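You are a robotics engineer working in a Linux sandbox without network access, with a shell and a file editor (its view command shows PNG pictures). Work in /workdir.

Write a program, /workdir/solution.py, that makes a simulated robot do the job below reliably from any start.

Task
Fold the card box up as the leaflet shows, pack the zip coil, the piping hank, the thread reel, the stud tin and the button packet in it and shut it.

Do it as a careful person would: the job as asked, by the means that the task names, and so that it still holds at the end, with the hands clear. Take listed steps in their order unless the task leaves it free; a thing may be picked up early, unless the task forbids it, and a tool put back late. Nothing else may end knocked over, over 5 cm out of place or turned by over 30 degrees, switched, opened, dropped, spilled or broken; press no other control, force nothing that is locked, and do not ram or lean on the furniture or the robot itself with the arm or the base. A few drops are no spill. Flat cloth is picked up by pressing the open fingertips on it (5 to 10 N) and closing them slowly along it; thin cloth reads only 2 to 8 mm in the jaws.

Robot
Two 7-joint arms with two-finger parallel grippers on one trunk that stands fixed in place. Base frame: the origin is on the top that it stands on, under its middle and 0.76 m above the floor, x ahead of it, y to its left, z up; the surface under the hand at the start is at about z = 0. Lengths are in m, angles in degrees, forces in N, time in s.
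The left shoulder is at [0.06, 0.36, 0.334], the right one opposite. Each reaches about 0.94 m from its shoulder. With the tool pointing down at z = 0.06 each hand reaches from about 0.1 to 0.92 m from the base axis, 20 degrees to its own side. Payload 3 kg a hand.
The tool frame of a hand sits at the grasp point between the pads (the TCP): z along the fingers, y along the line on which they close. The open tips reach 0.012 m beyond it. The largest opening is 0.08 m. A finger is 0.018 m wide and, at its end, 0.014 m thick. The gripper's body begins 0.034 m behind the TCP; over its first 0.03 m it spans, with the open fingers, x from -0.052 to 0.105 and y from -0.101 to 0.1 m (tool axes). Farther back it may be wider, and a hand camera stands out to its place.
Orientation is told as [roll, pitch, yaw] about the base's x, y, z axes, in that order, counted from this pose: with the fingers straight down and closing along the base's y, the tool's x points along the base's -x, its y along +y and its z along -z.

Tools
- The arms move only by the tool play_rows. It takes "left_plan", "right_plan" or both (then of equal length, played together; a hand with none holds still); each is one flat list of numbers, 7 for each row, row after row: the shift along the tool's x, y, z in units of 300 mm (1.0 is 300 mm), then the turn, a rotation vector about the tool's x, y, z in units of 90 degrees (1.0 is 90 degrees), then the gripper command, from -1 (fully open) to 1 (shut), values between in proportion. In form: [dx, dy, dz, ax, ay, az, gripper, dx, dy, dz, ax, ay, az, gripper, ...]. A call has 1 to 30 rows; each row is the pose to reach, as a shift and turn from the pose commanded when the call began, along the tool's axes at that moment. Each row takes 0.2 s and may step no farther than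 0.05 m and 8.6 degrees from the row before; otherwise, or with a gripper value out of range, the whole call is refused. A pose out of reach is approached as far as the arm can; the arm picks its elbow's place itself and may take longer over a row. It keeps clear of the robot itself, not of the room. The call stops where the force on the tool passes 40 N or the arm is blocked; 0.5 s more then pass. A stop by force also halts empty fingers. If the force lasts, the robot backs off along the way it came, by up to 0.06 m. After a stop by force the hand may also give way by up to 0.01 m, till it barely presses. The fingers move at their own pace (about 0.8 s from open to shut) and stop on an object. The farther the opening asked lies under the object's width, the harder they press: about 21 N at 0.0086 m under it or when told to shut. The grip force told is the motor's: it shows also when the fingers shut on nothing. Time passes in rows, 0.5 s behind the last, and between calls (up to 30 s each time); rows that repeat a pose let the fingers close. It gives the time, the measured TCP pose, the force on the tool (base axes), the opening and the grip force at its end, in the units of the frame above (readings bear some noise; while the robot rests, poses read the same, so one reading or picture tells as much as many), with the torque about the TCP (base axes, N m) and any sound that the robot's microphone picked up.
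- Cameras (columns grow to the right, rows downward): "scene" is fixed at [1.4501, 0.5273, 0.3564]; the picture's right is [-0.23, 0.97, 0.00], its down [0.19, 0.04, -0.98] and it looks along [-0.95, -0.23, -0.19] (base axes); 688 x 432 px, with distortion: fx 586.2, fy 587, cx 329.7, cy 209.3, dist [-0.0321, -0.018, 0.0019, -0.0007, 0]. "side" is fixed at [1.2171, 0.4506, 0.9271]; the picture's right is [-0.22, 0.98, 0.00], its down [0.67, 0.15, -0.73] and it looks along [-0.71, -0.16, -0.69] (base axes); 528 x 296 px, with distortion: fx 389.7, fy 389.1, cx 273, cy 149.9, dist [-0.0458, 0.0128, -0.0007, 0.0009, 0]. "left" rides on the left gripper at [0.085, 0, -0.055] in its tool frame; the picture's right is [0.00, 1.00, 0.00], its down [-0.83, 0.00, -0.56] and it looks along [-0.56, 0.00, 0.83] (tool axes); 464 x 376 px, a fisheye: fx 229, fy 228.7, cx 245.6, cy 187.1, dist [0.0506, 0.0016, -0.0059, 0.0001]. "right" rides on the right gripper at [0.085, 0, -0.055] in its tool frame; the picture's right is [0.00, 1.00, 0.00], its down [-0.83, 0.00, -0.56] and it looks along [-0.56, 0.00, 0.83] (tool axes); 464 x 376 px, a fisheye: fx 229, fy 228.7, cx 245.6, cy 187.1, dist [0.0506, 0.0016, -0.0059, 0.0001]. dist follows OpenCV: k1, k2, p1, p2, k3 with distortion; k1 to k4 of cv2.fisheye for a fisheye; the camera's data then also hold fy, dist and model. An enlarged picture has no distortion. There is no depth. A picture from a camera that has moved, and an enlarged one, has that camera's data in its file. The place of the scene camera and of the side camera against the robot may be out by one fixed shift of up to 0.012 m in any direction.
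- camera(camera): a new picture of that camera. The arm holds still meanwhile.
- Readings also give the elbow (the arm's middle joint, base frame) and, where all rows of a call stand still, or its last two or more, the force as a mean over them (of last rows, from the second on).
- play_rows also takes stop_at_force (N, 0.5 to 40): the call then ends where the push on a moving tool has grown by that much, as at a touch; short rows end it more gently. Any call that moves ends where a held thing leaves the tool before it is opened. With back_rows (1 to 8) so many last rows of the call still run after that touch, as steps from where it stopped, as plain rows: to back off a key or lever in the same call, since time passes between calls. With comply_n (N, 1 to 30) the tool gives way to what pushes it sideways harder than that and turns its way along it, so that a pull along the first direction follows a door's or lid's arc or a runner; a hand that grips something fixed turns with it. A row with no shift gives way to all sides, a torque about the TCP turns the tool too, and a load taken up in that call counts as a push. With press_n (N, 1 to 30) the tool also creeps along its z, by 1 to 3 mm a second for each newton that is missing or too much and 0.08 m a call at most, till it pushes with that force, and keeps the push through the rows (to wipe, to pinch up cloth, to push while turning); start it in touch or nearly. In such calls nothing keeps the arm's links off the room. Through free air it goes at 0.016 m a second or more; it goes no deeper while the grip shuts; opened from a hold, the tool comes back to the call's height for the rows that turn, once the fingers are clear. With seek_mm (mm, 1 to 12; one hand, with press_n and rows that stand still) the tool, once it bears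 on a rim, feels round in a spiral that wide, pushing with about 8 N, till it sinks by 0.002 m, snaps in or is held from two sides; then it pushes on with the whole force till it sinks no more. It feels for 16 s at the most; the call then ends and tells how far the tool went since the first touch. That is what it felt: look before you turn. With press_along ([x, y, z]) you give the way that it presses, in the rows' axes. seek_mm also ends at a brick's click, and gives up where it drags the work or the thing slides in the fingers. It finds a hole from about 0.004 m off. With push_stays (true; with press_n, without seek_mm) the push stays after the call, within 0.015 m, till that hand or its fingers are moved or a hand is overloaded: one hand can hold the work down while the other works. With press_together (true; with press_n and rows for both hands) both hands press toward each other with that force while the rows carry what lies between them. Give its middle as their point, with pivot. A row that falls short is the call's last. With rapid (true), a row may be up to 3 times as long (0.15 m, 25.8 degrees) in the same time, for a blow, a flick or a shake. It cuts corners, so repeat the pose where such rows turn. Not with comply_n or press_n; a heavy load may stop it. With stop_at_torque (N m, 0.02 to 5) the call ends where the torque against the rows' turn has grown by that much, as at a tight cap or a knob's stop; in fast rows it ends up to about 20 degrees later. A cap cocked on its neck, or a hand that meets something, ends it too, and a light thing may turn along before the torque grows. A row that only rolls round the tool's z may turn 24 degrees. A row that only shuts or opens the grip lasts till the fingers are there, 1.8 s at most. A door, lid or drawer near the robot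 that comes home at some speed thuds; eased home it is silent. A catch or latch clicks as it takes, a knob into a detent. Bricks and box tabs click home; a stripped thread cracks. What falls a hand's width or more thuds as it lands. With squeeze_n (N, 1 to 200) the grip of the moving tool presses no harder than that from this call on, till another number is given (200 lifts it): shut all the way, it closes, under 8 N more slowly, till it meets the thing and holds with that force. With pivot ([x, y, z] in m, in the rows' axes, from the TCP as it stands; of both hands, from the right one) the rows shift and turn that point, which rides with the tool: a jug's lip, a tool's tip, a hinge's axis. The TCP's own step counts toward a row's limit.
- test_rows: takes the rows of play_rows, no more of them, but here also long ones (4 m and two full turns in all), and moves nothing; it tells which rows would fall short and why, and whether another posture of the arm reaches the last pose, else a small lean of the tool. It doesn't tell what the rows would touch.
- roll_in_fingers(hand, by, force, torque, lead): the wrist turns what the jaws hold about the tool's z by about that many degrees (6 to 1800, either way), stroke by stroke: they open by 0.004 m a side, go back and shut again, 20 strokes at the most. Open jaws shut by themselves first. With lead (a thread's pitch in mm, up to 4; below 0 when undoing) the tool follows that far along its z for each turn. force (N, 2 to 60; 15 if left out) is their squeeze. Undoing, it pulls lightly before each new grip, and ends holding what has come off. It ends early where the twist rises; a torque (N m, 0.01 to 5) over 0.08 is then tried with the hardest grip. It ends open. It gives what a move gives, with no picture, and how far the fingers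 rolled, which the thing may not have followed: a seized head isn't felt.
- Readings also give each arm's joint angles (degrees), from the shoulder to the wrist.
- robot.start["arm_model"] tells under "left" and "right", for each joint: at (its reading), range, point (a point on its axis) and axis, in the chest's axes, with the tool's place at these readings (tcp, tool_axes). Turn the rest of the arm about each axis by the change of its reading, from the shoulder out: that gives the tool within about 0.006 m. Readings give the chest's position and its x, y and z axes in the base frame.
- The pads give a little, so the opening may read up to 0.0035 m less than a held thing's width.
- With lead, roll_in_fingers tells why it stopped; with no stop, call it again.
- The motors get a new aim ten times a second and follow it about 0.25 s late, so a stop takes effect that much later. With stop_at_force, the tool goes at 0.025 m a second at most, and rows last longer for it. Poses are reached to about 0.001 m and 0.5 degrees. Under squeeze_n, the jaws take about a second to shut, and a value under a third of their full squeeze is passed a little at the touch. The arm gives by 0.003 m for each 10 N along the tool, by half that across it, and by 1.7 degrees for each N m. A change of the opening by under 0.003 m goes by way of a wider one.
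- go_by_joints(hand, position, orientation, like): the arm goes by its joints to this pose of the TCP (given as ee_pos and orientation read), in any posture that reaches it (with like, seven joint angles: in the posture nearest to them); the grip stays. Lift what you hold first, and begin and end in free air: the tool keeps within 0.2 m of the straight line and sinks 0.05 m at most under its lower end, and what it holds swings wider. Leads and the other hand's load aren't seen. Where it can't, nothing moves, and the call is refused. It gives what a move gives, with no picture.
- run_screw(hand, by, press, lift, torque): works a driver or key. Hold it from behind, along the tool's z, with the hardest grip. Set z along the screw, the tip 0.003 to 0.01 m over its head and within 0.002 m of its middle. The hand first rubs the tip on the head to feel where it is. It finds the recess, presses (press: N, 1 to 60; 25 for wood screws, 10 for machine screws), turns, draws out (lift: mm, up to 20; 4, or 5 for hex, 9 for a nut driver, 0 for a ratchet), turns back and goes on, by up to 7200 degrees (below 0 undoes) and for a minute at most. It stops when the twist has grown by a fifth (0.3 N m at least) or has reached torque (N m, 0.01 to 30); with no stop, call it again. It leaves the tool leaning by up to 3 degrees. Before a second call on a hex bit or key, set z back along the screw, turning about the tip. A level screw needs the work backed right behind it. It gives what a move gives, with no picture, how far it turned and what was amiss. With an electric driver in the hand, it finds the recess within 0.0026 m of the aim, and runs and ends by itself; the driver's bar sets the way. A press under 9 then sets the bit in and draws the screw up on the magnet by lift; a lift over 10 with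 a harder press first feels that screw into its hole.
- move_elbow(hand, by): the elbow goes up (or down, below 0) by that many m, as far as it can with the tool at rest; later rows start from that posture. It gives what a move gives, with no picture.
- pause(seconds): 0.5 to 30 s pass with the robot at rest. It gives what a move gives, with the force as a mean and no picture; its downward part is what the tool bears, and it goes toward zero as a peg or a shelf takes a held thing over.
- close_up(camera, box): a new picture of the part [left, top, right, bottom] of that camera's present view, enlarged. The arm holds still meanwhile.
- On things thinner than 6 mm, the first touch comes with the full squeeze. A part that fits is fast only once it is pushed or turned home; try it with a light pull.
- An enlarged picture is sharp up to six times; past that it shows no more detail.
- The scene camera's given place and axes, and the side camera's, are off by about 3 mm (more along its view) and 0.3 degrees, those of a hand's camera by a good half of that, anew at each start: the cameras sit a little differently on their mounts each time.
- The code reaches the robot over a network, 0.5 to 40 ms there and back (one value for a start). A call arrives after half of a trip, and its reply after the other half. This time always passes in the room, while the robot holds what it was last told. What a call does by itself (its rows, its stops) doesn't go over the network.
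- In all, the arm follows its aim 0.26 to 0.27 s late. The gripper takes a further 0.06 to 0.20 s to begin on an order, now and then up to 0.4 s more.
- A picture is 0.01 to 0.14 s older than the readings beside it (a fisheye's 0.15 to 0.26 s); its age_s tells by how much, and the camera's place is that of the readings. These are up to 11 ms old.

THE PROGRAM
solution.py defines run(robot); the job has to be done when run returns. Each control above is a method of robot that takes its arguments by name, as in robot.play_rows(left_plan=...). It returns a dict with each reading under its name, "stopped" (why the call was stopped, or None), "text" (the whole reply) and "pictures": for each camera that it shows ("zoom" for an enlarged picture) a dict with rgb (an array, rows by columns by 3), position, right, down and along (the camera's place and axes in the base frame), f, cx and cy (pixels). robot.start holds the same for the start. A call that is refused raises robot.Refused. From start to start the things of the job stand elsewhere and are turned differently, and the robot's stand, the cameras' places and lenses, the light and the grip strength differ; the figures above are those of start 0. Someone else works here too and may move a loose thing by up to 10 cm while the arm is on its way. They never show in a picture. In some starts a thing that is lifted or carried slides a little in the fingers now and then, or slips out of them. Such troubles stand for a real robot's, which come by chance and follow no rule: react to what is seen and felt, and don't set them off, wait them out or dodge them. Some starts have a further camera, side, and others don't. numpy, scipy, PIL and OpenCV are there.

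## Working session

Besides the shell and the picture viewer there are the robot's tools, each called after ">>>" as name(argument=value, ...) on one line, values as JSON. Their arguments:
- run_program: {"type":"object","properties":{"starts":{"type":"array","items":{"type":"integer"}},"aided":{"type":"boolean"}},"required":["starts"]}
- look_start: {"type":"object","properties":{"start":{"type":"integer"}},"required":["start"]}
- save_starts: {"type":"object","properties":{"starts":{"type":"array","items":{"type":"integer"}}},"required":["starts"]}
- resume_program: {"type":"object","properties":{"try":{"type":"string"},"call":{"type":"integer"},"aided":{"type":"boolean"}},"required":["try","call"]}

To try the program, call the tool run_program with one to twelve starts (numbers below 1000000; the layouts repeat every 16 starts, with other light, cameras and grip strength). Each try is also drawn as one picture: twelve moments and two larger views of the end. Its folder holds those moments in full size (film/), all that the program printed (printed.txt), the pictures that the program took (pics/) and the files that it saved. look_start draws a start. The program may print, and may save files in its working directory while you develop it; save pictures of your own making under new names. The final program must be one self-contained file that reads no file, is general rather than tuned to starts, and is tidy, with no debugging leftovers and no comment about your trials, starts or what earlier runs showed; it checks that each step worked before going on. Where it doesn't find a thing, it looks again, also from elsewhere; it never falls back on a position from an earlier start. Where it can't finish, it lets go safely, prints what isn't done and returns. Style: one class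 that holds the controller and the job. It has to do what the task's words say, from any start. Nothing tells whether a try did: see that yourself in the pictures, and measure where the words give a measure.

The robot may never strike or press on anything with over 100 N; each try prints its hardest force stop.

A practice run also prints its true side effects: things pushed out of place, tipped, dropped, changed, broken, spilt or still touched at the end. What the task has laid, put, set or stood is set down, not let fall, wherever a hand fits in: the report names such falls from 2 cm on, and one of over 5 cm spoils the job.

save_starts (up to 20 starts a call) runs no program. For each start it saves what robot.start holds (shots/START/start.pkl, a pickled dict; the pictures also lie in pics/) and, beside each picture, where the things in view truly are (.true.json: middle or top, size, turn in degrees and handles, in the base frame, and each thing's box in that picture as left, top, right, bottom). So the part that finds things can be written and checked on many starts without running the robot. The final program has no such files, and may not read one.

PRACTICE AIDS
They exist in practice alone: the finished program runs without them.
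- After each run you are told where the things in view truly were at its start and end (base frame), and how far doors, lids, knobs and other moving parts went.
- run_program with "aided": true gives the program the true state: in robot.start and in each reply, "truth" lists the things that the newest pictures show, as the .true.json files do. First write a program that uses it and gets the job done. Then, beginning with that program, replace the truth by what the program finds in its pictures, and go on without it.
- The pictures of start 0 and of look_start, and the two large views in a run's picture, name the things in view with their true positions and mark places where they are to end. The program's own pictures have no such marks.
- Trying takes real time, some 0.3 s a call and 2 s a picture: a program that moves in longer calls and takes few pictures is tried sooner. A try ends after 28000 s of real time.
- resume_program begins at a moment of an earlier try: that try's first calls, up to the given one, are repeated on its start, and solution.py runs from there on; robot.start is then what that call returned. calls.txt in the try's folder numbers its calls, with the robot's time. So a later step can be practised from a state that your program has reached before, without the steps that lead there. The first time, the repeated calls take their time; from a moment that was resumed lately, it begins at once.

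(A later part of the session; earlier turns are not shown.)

```bash
cd /workdir; ls runs | tail -15; tail -30 runs/074_start48/out.txt; wc -l src/*.py
```

```text
073_start45
073_start46
073_start47
074_start48
074_start49
074_start50
074_start51
074_start52
074_start53
074_start55
074_start56
074_start57
074_start58
074_start60
074_start61
   L28 #258 t=454 q0.65  WT:5 IW:2 LS:89 LFE:77 LBE:92 RS:87 RFE:77 RBE:93 [  0.315   0.282 -83.603] moved 3
   L29 #268 t=472 q0.56  FW:41 WT:13 IW:3 LS:81 LFE:78 LBE:92 RS:82 RFE:77 RBE:93 [  0.315   0.282 -83.826] moved 1
fold the inner wall
  #268 right works, clear 0.013 [ 0.  0. 90.] hold [-0.115  0.06   0.018] [  0.  35. 180.]
Traceback (most recent call last):
  File "solution.py", line 2121, in run
    try: b.run()
         ~~~~~^^
  File "solution.py", line 2051, in run
    steps[0][1]()
    ~~~~~~~~~~~^^
  File "solution.py", line 2033, in fold
    self.insist(f"fold the {name}", lambda: work(ahead), list(SPRUNG[name]), lack.get(name, lambda: LEAST[name] - self.angles[name]))
    ~~~~~~~~~~~^^^^^^^^^^^^^^^^^^^^^^^^^^^^^^^^^^^^^^^^^^^^^^^^^^^^^^^^^^^^^^^^^^^^^^^^^^^^^^^^^^^^^^^^^^^^^^^^^^^^^^^^^^^^^^^^^^^^^^
  File "solution.py", line 2021, in insist
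    work()
    ~~~~^^
  File "solution.py", line 2033, in <lambda>
    self.insist(f"fold the {name}", lambda: work(ahead), list(SPRUNG[name]), lack.get(name, lambda: LEAST[name] - self.angles[name]))
                                            ~~~~^^^^^^^
  File "solution.py", line 1820, in roll_front
    self.upright_side(side)
    ~~~~~~~~~~~~~~~~~^^^^^^
  File "solution.py", line 1810, in upright_side
    for g in grip_options(self.angles) if name in g["panels"]], 0.04)
             ~~~~~~~~~~~~^^^^^^^^^^^^^
  File "solution.py", line 655, in grip_options
    for name in [side for side in SIDES if angles[side] >= 55] + ["front wall"] * firm:
                                                                 ~~~~~~~~~~~~~~~^~~~~~
TypeError: can't multiply sequence by non-int of type 'numpy.bool'
   227 src/1_arm.py
   436 src/2_card.py
   339 src/3_sight.py
   517 src/4_motion.py
   167 src/5_look.py
   370 src/6_job.py
     2 src/9_run.py
  2058 total
```

```bash
cd /workdir; cat src/6_job.py
```

```text
    # ----------------------------------------------------------------------------------------------------- folding

    def stop_at(self, point, rotation):
        return dict(zip(("point", "rotation"), self.on_table(point, rotation)))

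    def hold_down(self, plan, newtons):
        """Sets the hand that holds the card, and so begins a fold."""
        hand, (spot, facing) = OTHER[plan["hand"]], plan["hold"]["poses"][1]
        point, rotation = self.on_table(spot, facing)
        self.busy += [hand, plan["hand"]]
        if plan["hold"].get("pinch"):
            self.move(hand, dict(point=above(point), rotation=rotation, opening=0.03), point + Z * 0.003, step=0.02, squeeze_n=200)
            self.take(hand)
        else:
            inside = self.on_table(spot * [1, 0.76, 1])[0]
            self.move(hand, dict(point=above(point), rotation=rotation, opening=0), inside + Z * 0.04, inside + Z * 0.01,
                      dict(point=point + Z * 0.005, step=0.01), dict(point=point + Z * 0.002, step=0.004),
                      dict(point=point - Z * newtons / 8000, step=0.0012), squeeze_n=200)
        if not self.push(hand, -Z, newtons, 0.0008):
            raise InterruptedError("nothing under the hand that holds")

    def poke(self, hand, point, rotation, out, newtons):
        """Sets the fingers against a flap's edge with a force; gives how far the aim then lies from `point`."""
        start = point + out * 0.005
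        self.move(hand, dict(point=np.r_[start[:2], self.aim[hand][0][2]], rotation=rotation, opening=0), start + Z * 0.008,
                  dict(point=point + out * 0.004, step=0.003), squeeze_n=200)
        self.move(hand, self.aim[hand][0] + Z * (point - self.pose(hand)[0])[2] - out * 0.005, step=0.0008)
        self.push(hand, -out, newtons, 0.0005, ease=newtons < 5)
        return self.aim[hand][0] - point

    def flap_stops(self, plan, name, angles):
        return [self.stop_at(*flap_pose(self.angles, name, plan["work"]["style"], angle)) for angle in angles]

    def crack_flap(self, plan, name):
        """Lifts a flat flap by friction on its edge, far enough for it to keep a gap that a finger can get under."""
        hand, out = plan["hand"], place_frame(self.place)[0] @ crease(name, self.angles)[2]
        newtons, top, bow = (14, 28, 0.007) if name == "front wall" else (12.5, 31, 0.002)
        stops = self.flap_stops(plan, name, np.linspace(self.angles[name], top, 13))
        offset = self.poke(hand, stops[0]["point"], stops[0]["rotation"], out, newtons)
        self.move(hand, *[stop["point"] + offset - out * bow * k * k for stop, k in zip(stops, np.linspace(0, 1, 13))][1:])
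        print('   crack', (self.force(hand) @ out).round(1))
        self.move(hand, self.aim[hand][0] + out * 0.032, step=0.008)
        self.measure([name], (hand, "scene"))

    def straighten(self, name):
        """Takes a wall and the panels beyond it for one straight flap with the same outer edge."""
        if name in CHAINS:
            bend = 0.52 * self.angles["wall top"] + 0.46 * self.angles["inner wall"]
            self.angles.update(flap_state(self.angles, name, self.angles[name] + bend))

    def lift_lid(self, ahead):
        """Raises the back wall by lifting the lid by one of its wings."""
        plan = self.stage(lambda: lift_job(self.angles), ahead)
        hand, goal = plan["hand"], OVERFOLD["back wall"]
        self.hold_down(plan, 22)
        angles = np.r_[np.linspace(self.angles["back wall"], goal, 29), np.linspace(goal, 28, 12)]
        stops = [self.stop_at(*lift_pose(self.angles, plan["work"]["wing"], plan["work"]["style"], angle)) for angle in angles]
        self.move(hand, dict(stops[0], point=above(stops[0]["point"]), opening=0.04), stops[0], step=0.025, squeeze_n=200)
        if self.take(hand, squeeze=12) > 0.001:
            self.move(hand, *stops[1:29])
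            self.angles.update(SPRUNG["back wall"])
            self.peak(plan)
            self.move(hand, *stops[29:])

    def fold_flap(self, name, ahead):
        """Breaks a flat flap's crease with a small lift, then gets behind its edge and folds it over."""
        goal = OVERFOLD[name]
        plan = self.stage(lambda: flap_job(self.angles, name), ahead)
        hand, out = plan["hand"], place_frame(self.place)[0] @ crease(name, self.angles)[2]
        self.hold_down(plan, 27)
        for _ in range(4):
            self.straighten(name)
            if edge_height(name, self.angles[name]) > 0.002:
                break
            self.crack_flap(plan, name)
        else:
            return
        start = self.angles[name]
        angles = np.r_[np.arange(start, 64, 3.5), np.arange(max(64, start), goal, 6), goal]
        stops = self.flap_stops(plan, name, angles)
        offset = self.poke(hand, stops[0]["point"], stops[0]["rotation"], out, (5 if name in CHAINS else 6) * (start < 25))
        for stop, a in zip(stops, angles):
            stop["point"] += offset * np.interp(a, [64, 90], [1, 0]) - out * np.interp(a - start, [0, 20, 35, 60], [0, 0.0015, 0.0015, 0])
        self.move(hand, *[stop for stop, a in zip(stops[1:], angles[1:]) if a < 134], step=0.012)
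        self.angles.update(SPRUNG[name])
        if goal > 134:
            self.move(hand, *[stop for stop, a in zip(stops, angles) if a >= 134], step=0.001 if name in SIDES else 0.0015)
            self.push(hand, -Z, 10 * (name not in SIDES), 0.001)
        height = self.pose(hand)[0][2]
        back = [stop for stop, a in zip(stops, angles) if a > 55 and (a < 134 or stop["point"][2] > height)][::-2]
        self.move(hand, *back, back[-1]["point"] + out * (0.3 * reach_of(name) if name in CHAINS else 0.008), step=0.01)

    def fold_ear(self, name, ahead):
        """Pinches an ear, turns it well past its place and back."""
        plan = self.stage(lambda: ear_job(self.angles, name), ahead)
        hand, style, goal = plan["hand"], plan["work"]["style"], OVERFOLD[name]
        self.hold_down(plan, 12)
        if name in EARS[:2] or self.angles[name] < 55:
            angles = np.r_[np.linspace((self.angles[name], 85), (goal, 85), 22), np.linspace((goal, 85), (84, 87), 10), [(82, 92)]]
            stops = [self.stop_at(*ear_pose(self.angles, name, style, *pair)) for pair in angles]
            self.move(hand, dict(stops[0], point=above(stops[0]["point"]), opening=0.06), stops[0], step=0.025, squeeze_n=200)
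            if self.take(hand) < 0.001:
                return
            self.move(hand, *stops[1:23])
            self.angles.update(SPRUNG[name])
            self.move(hand, *stops[23:])
            self.release(hand)
        if name in EARS[2:]:
            self.crimp_ear(hand, name, style)

    def crimp_ear(self, hand, name, style):
        """Squeezes a back ear flat against its side. An ear that stayed over the back wall would keep that from rising."""
        behind, ahead, shut = (self.stop_at(*crimp_pose(name, style, *spot)) for spot in ((-0.045, 0.015), (0.031, 0.015), (0.034, 0)))
        self.move(hand, above(self.aim[hand][0], 0.085), dict(behind, point=above(behind["point"], 0.085), opening=0.05),
                  dict(behind, step=0.025), dict(ahead, step=0.008), squeeze_n=200)
        self.move(hand, dict(point=(ahead["point"] + shut["point"]) / 2, opening=0.03, step=0.004), dict(shut, opening=0.012, step=0.004))
        print('   crimp', self.take(hand, 4, 12))
        del self.gripping[hand]
        self.move(hand, dict(opening=0.03), dict(ahead, opening=0.05, step=0.006), dict(behind, step=0.012), squeeze_n=200)

    def upright_side(self, name):
        """Pinches a side so that it stands upright. While it leans outwards its ear sticks up and blocks the inner wall."""
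        plan = self.plan_alone([option([self.on_table(*g["pose"])], g["merit"], grip=g)
                                for g in grip_options(self.angles) if name in g["panels"]], 0.04)
        if plan and self.take_postures(plan["postures"]) and self.confirm_place():
            self.drag(plan["hand"], plan["work"]["grip"], [])
            self.let_go()
            self.measure(SIDES)

    def roll_front(self, ahead):
        """Rolls the inner wall over the ears, squeezes the double wall and presses its tabs into their slots."""
        self.stage(lambda: roll_job(self.angles), ahead, arms=False)
        for side in SIDES:
            self.upright_side(side)
        plan = self.stage(lambda: roll_job(self.angles))
        hand, style = plan["hand"], (plan["work"]["poses"][0][1], plan["work"]["along"])
        self.hold_down(plan, 22)
        first, *path = [dict(self.stop_at(*jaw_pose(*style, x, z, width)), opening=width / 1000, step=0.012 if x > 90 else 0.004)
                        for x, z, width in roll_path(self.angles)]
        self.move(hand, dict(first, point=above(first["point"]), step=0.04), dict(first, step=0.025), squeeze_n=200)
        if self.angles["wall top"] + self.angles["inner wall"] < 60:
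            self.angles.update({"front wall": 45, "wall top": 30, "inner wall": 8})
            self.move(hand, *path[:-5])
            print('   top', self.pose(hand)[0][2], self.force(hand))
            self.peak(plan)
            self.rolls += 1
            if self.pose(hand)[0][2] > 0.0721 + 0.0005 * self.rolls:
                return self.move(hand, *path[-7:1:-1], step=0.012)
            path = path[-5:]
        self.angles.update({"front wall": 50, "wall top": 50, "inner wall": 40})
        self.move(hand, *path, dict(self.stop_at(*squeeze_pose(*style, 41, 22)), opening=0.041, step=0.002))
        self.gripping[hand] = 0.08
        if self.squeeze_front(hand, style):
            self.heard = ""
            self.grip(hand, 0, 3, squeeze_n=12)
            self.move(hand, *[self.stop_at(*jaw_pose(*style, 83.5, z, 0)) for z in (22, 9)], step=0.001)
            for newtons in (27, 35):
                if "click" not in self.heard or newtons < 30:
                    self.push(hand, -Z, newtons, 0.001)
            self.peak(plan)
            if "click" in self.heard:
                self.angles.update(SPRUNG["inner wall"])
                self.gripping[hand], self.locked = 0.03, True

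    def squeeze_front(self, hand, style):
        """Rocks the jaws on the double wall till the tabs have scraped across the floor; tells whether they have."""
        gap = 31.0
        for _ in range(5):
            for tilt, lead in ((22, 3), (22, 6), (22, 6), (15, 1), (7, 1), (0, 1)):
                c, s = np.cos(np.radians(tilt)), np.sin(np.radians(tilt))
                width = (gap + 17.5 * s) / c
                stop = self.stop_at(*squeeze_pose(*style, width - lead * (gap > 12), tilt))
                self.move(hand, dict(stop, opening=max(width - 10, 0) / 1000, step=0.002), {}, squeeze_n=24)
                gap = 1000 * self.readings[f"{hand}_grip_width"] * c - 17.5 * s
                print('%.0f' % gap, end=' ')
            if gap < 10.5:
                return gap > 5
        return False

    # ---------------------------------------------------------------------------------------- packing and shutting

    def pick_options(self, name, place):
        """Ways to take a thing whose fingers keep clear of the other things, and whose hand keeps clear of the box."""
        (width, length, *_), yaw, options = GOODS[name], self.goods[name][2], []
        point, blocks = np.r_[self.goods[name][:2], 0.004 + GRIP_HEIGHT], dict(enumerate(self.card_blocks(place, [self.angles])))
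        for start, play in itertools.product((yaw, yaw + 180) if length else range(0, 360, 15), (0.02, 0.011)):
            rotation = turn(Z, start) @ DOWN
            fingers = finger_points(width + play)
            fingers = point + fingers[fingers[:, 2] > -0.012] @ rotation.T
            room = min([thing_distance(fingers, other, at).min() for other, at in self.goods.items() if other != name] + [0.01])
            if room > 0.001 and (hand_room(np.linspace(point, above(point), 3), rotation, 0.08, blocks) > [0.004, 0.011, 0.011]).all():
                options.append(option([(point, rotation)], room + play, opening=width + play))
        return options

    def plan_pick(self, name, place):
        tray, self.tray = self.tray, (*self.tray[:3], self.tray[3] * [1, 1, 0])
        plan, self.tray = self.plan_alone(self.pick_options(name, place), 0.08, ("left",), place), tray
        return plan

    def carry_job(self, name):
        return dict(pack_job(self.angles, name, list(self.packed)), needs=functools.partial(self.plan_pick, name))

    def holds(self, name):
        return abs(self.readings["left_grip_width"] + 0.001 - GOODS[name][0]) < 0.006

    def pick_up(self, name, plan):
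        """Comes down on a thing, looking on the way whether it is still there, and lifts it; tells whether it has it."""
        planned, rotation = self.goods[name], self.on_table(*plan["work"]["poses"][1])[1]
        self.busy.append("left")
        self.move("left", dict(opening=plan["work"]["opening"]), squeeze_n=200)
        for height in (0.066, 0.004 + GRIP_HEIGHT):
            if not self.find_thing(name, [self.view("left", things=False)], planned, 0.015) or name not in self.goods:
                return False
            twist = (self.goods[name][2] - planned[2] + 90) % 180 - 90
            if norm(self.goods[name][:2] - planned[:2]) > 0.008 or abs(twist) > 12:
                return False
            self.move("left", dict(point=np.r_[self.goods[name][:2], height], rotation=turn(Z, twist) @ rotation), step=0.02,
                      **dict(stop_at_force=8) if height < 0.05 else {})
        self.take("left", squeeze=20)
        if self.holds(name):
            self.move("left", above(self.aim["left"][0]), step=0.025)
        return self.holds(name)

    def carry(self, name):
        """Brings the thing in the hand over its spot in the box; gives the pose in which to set it down, or None."""
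        for _ in range(3):
            plan = self.plan_job(pack_job(self.angles, name, list(self.packed)), self.place)
            with contextlib.suppress(InterruptedError):
                if plan and self.take_postures(plan["postures"]) and self.confirm_place():
                    return self.stop_at(*plan["work"]["poses"][1])
        return None

    def pack(self, name):
        """Takes a thing from the tray and sets it down in the box, or back on the tray if it can't get there."""
        self.stage(lambda: self.carry_job(name), [functools.partial(self.carry_job, other) for other in self.goods if other != name], False)
        plan = self.plan_pick(name, self.place)
        if plan is None or not self.take_postures(plan["postures"]):
            return
        seen, source = False, self.stop_at(*plan["work"]["poses"][1])
        with contextlib.suppress(InterruptedError):
            if self.pick_up(name, plan):
                goal = self.carry(name)
                if goal is None:
                    self.take_postures(plan["postures"])
                    goal = dict(point=np.r_[self.aim["left"][0][:2], source["point"][2]])
                with contextlib.suppress(InterruptedError):
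                    if self.holds(name):
                        self.move("left", dict(goal, point=above(goal["point"])), goal["point"] + Z * 0.045, step=0.02)
                        self.move("left", goal["point"] - Z * 0.001, step=0.004, stop_at_force=4)
                self.let_go()
                seen = self.find_thing(name, [self.view("left", things=False)], goal["point"], 0.025)
        if not seen:
            self.let_go()
            self.find_goods(list(self.goods))

    def pack_all(self):
        """Packs the middle of the box first, then what lies nearest to the left arm, whose hand leans over the rest."""
        def rank(name):
            spot = self.on_table(np.r_[GOODS[name][3], 0])[0]
            return not self.pick_options(name, self.place), name != "thread reel", norm(spot - FOOT["left"])

        self.find_tray(self.find_goods(list(self.goods)), self.tray_place)
        for _ in range(4 * len(GOODS)):
            if self.goods:
                name = min(self.goods, key=rank)
                print("pack the", name)
                with contextlib.suppress(InterruptedError):
                    self.pack(name)
                self.let_go()
            elif self.all_packed():
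                self.tray[3][2] = 0.013
                return
        raise RuntimeError("it didn't manage to pack everything")

    def all_packed(self):
        self.hover(HANDS, self.place, 0.2)
        self.measure()
        hand = min(HANDS, key=lambda h: norm(self.pose(h)[0] - self.on_table(0.17 * Z)[0]))
        views = [self.view(hand, things=False)]
        missing = [name for name in GOODS if not self.find_thing(name, views, self.whereabouts(name), 0.025)]
        if missing:
            self.find_goods(missing)
        return not self.goods

    def shut_lid(self):
        """One hand raises the lid and lowers it; the other braces the box and then pushes the tuck in."""
        plan = self.stage(lambda: shut_job(self.angles))
        hand, helper = plan["hand"], OTHER[plan["hand"]]
        self.busy += [hand, helper]
        path, self.heard = raising_path(self.angles), ""

        def go(who, spots, step, **options):
            style = plan["work" if who == hand else "hold"]["style"]
            self.move(who, *[self.stop_at(*shut_pose(style, *spot)) for spot in spots], step=step, **options)

        for who in (helper, hand):
            self.move(who, dict(opening=0.08), squeeze_n=200)
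        go(helper, BRACING[:1], 0.025)
        go(helper, BRACING[1:], 0.004)
        go(hand, path[:1], 0.025)
        go(hand, path[1:12], 0.008)
        self.peak(plan)
        go(hand, path[12:20], 0.012)
        self.peak(plan)
        self.angles.update({"back wall": 37, "lid": 20})
        go(hand, path[20:], 0.003)
        self.peak(plan)
        go(helper, [(TUCKING[0][0], *BRACING[0][1:]), TUCKING[0]], 0.015)
        go(hand, [hook_spot(lid) for lid in (54, 60, 65)], 0.004)
        self.peak(plan)
        go(helper, TUCKING[1:], 0.005)
        for lid, ease in ((72, 0), (77, 0), (81, 3), (84, 6), (86, 9), (88, 13)):
            go(helper, [(TUCKING[-1][0] + ease, *TUCKING[-1][1:])], 0.001)
            go(hand, [hook_spot(lid)], 0.001)
            print('   tuck', lid, self.force(hand), self.force(helper))
        self.peak(plan)
        go(helper, [(TUCKING[0][0] - 15, *TUCKING[-1][1:])], 0.01)
        go(hand, [hook_spot(90, -91)], 0.001)
        self.push(hand, -Z, 16, 0.001)
        self.peak(plan)
        self.angles.update({"back wall": 90, "lid": 88, "tuck": 90})
        self.move(hand, self.aim[hand][0] + self.aim[hand][1] @ Z * -0.02, step=0.003)
        self.peak(plan)

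    # ----------------------------------------------------------------------------------------------------- the job

    def insist(self, task, work, panels, lack):
        """Works at a step, lets go and looks, until it lacks no more degrees; after two tries a few may be lacking."""
        for tolerance in (0, 0, 4, 7, 10, 12):
            if lack() <= tolerance:
                return
            if tolerance < 12:
                print(task)
                with contextlib.suppress(InterruptedError):
                    work()
                self.let_go()
                self.measure(panels)
        raise RuntimeError(f"it didn't manage to {task}")

    def fold(self, name):
        """Folds a panel; the place for it is chosen with an eye to the step that follows."""
        following, folded = dict(itertools.pairwise(OVERFOLD)).get(name), lambda: {**self.angles, **SPRUNG[name]}
        ahead = [lambda: fold_job(folded(), following) if following else shut_job(folded())]
        special = {"inner wall": self.roll_front, "back wall": self.lift_lid}
        work = special.get(name) or functools.partial(self.fold_ear if name in EARS else self.fold_flap, name)
        lack = {"inner wall": lambda: 90 * (not self.locked), "back wall": lambda: 3 * (LEAST[name] - lid_slope(self.angles))}
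        self.insist(f"fold the {name}", lambda: work(ahead), list(SPRUNG[name]), lack.get(name, lambda: LEAST[name] - self.angles[name]))

    def shut(self):
        def attempt():
            self.fold("back wall")
            with contextlib.suppress(InterruptedError):
                self.shut_lid()
            self.let_go()
            self.hover(HANDS, self.place, 0.25)
            self.call("pause", seconds=3)

        self.insist("shut the lid", attempt, ["back wall"], lambda: 5 * (174 - self.angles["back wall"] - self.angles["lid"]))

    def run(self):
        steps = [("finding the things", self.survey), *((f"folding the {name}", functools.partial(self.fold, name)) for name in OVERFOLD),
                 ("packing", self.pack_all), ("shutting the lid", self.shut)]
        try:
            while steps:
                steps[0][1]()
                del steps[0]
            print("The box is folded, packed and shut.")
        except (RuntimeError, InterruptedError, self.robot.Refused) as trouble:
            self.let_go()
            print(f"Stopped: {trouble}. Not done:", ", ".join(step for step, _ in steps))
```

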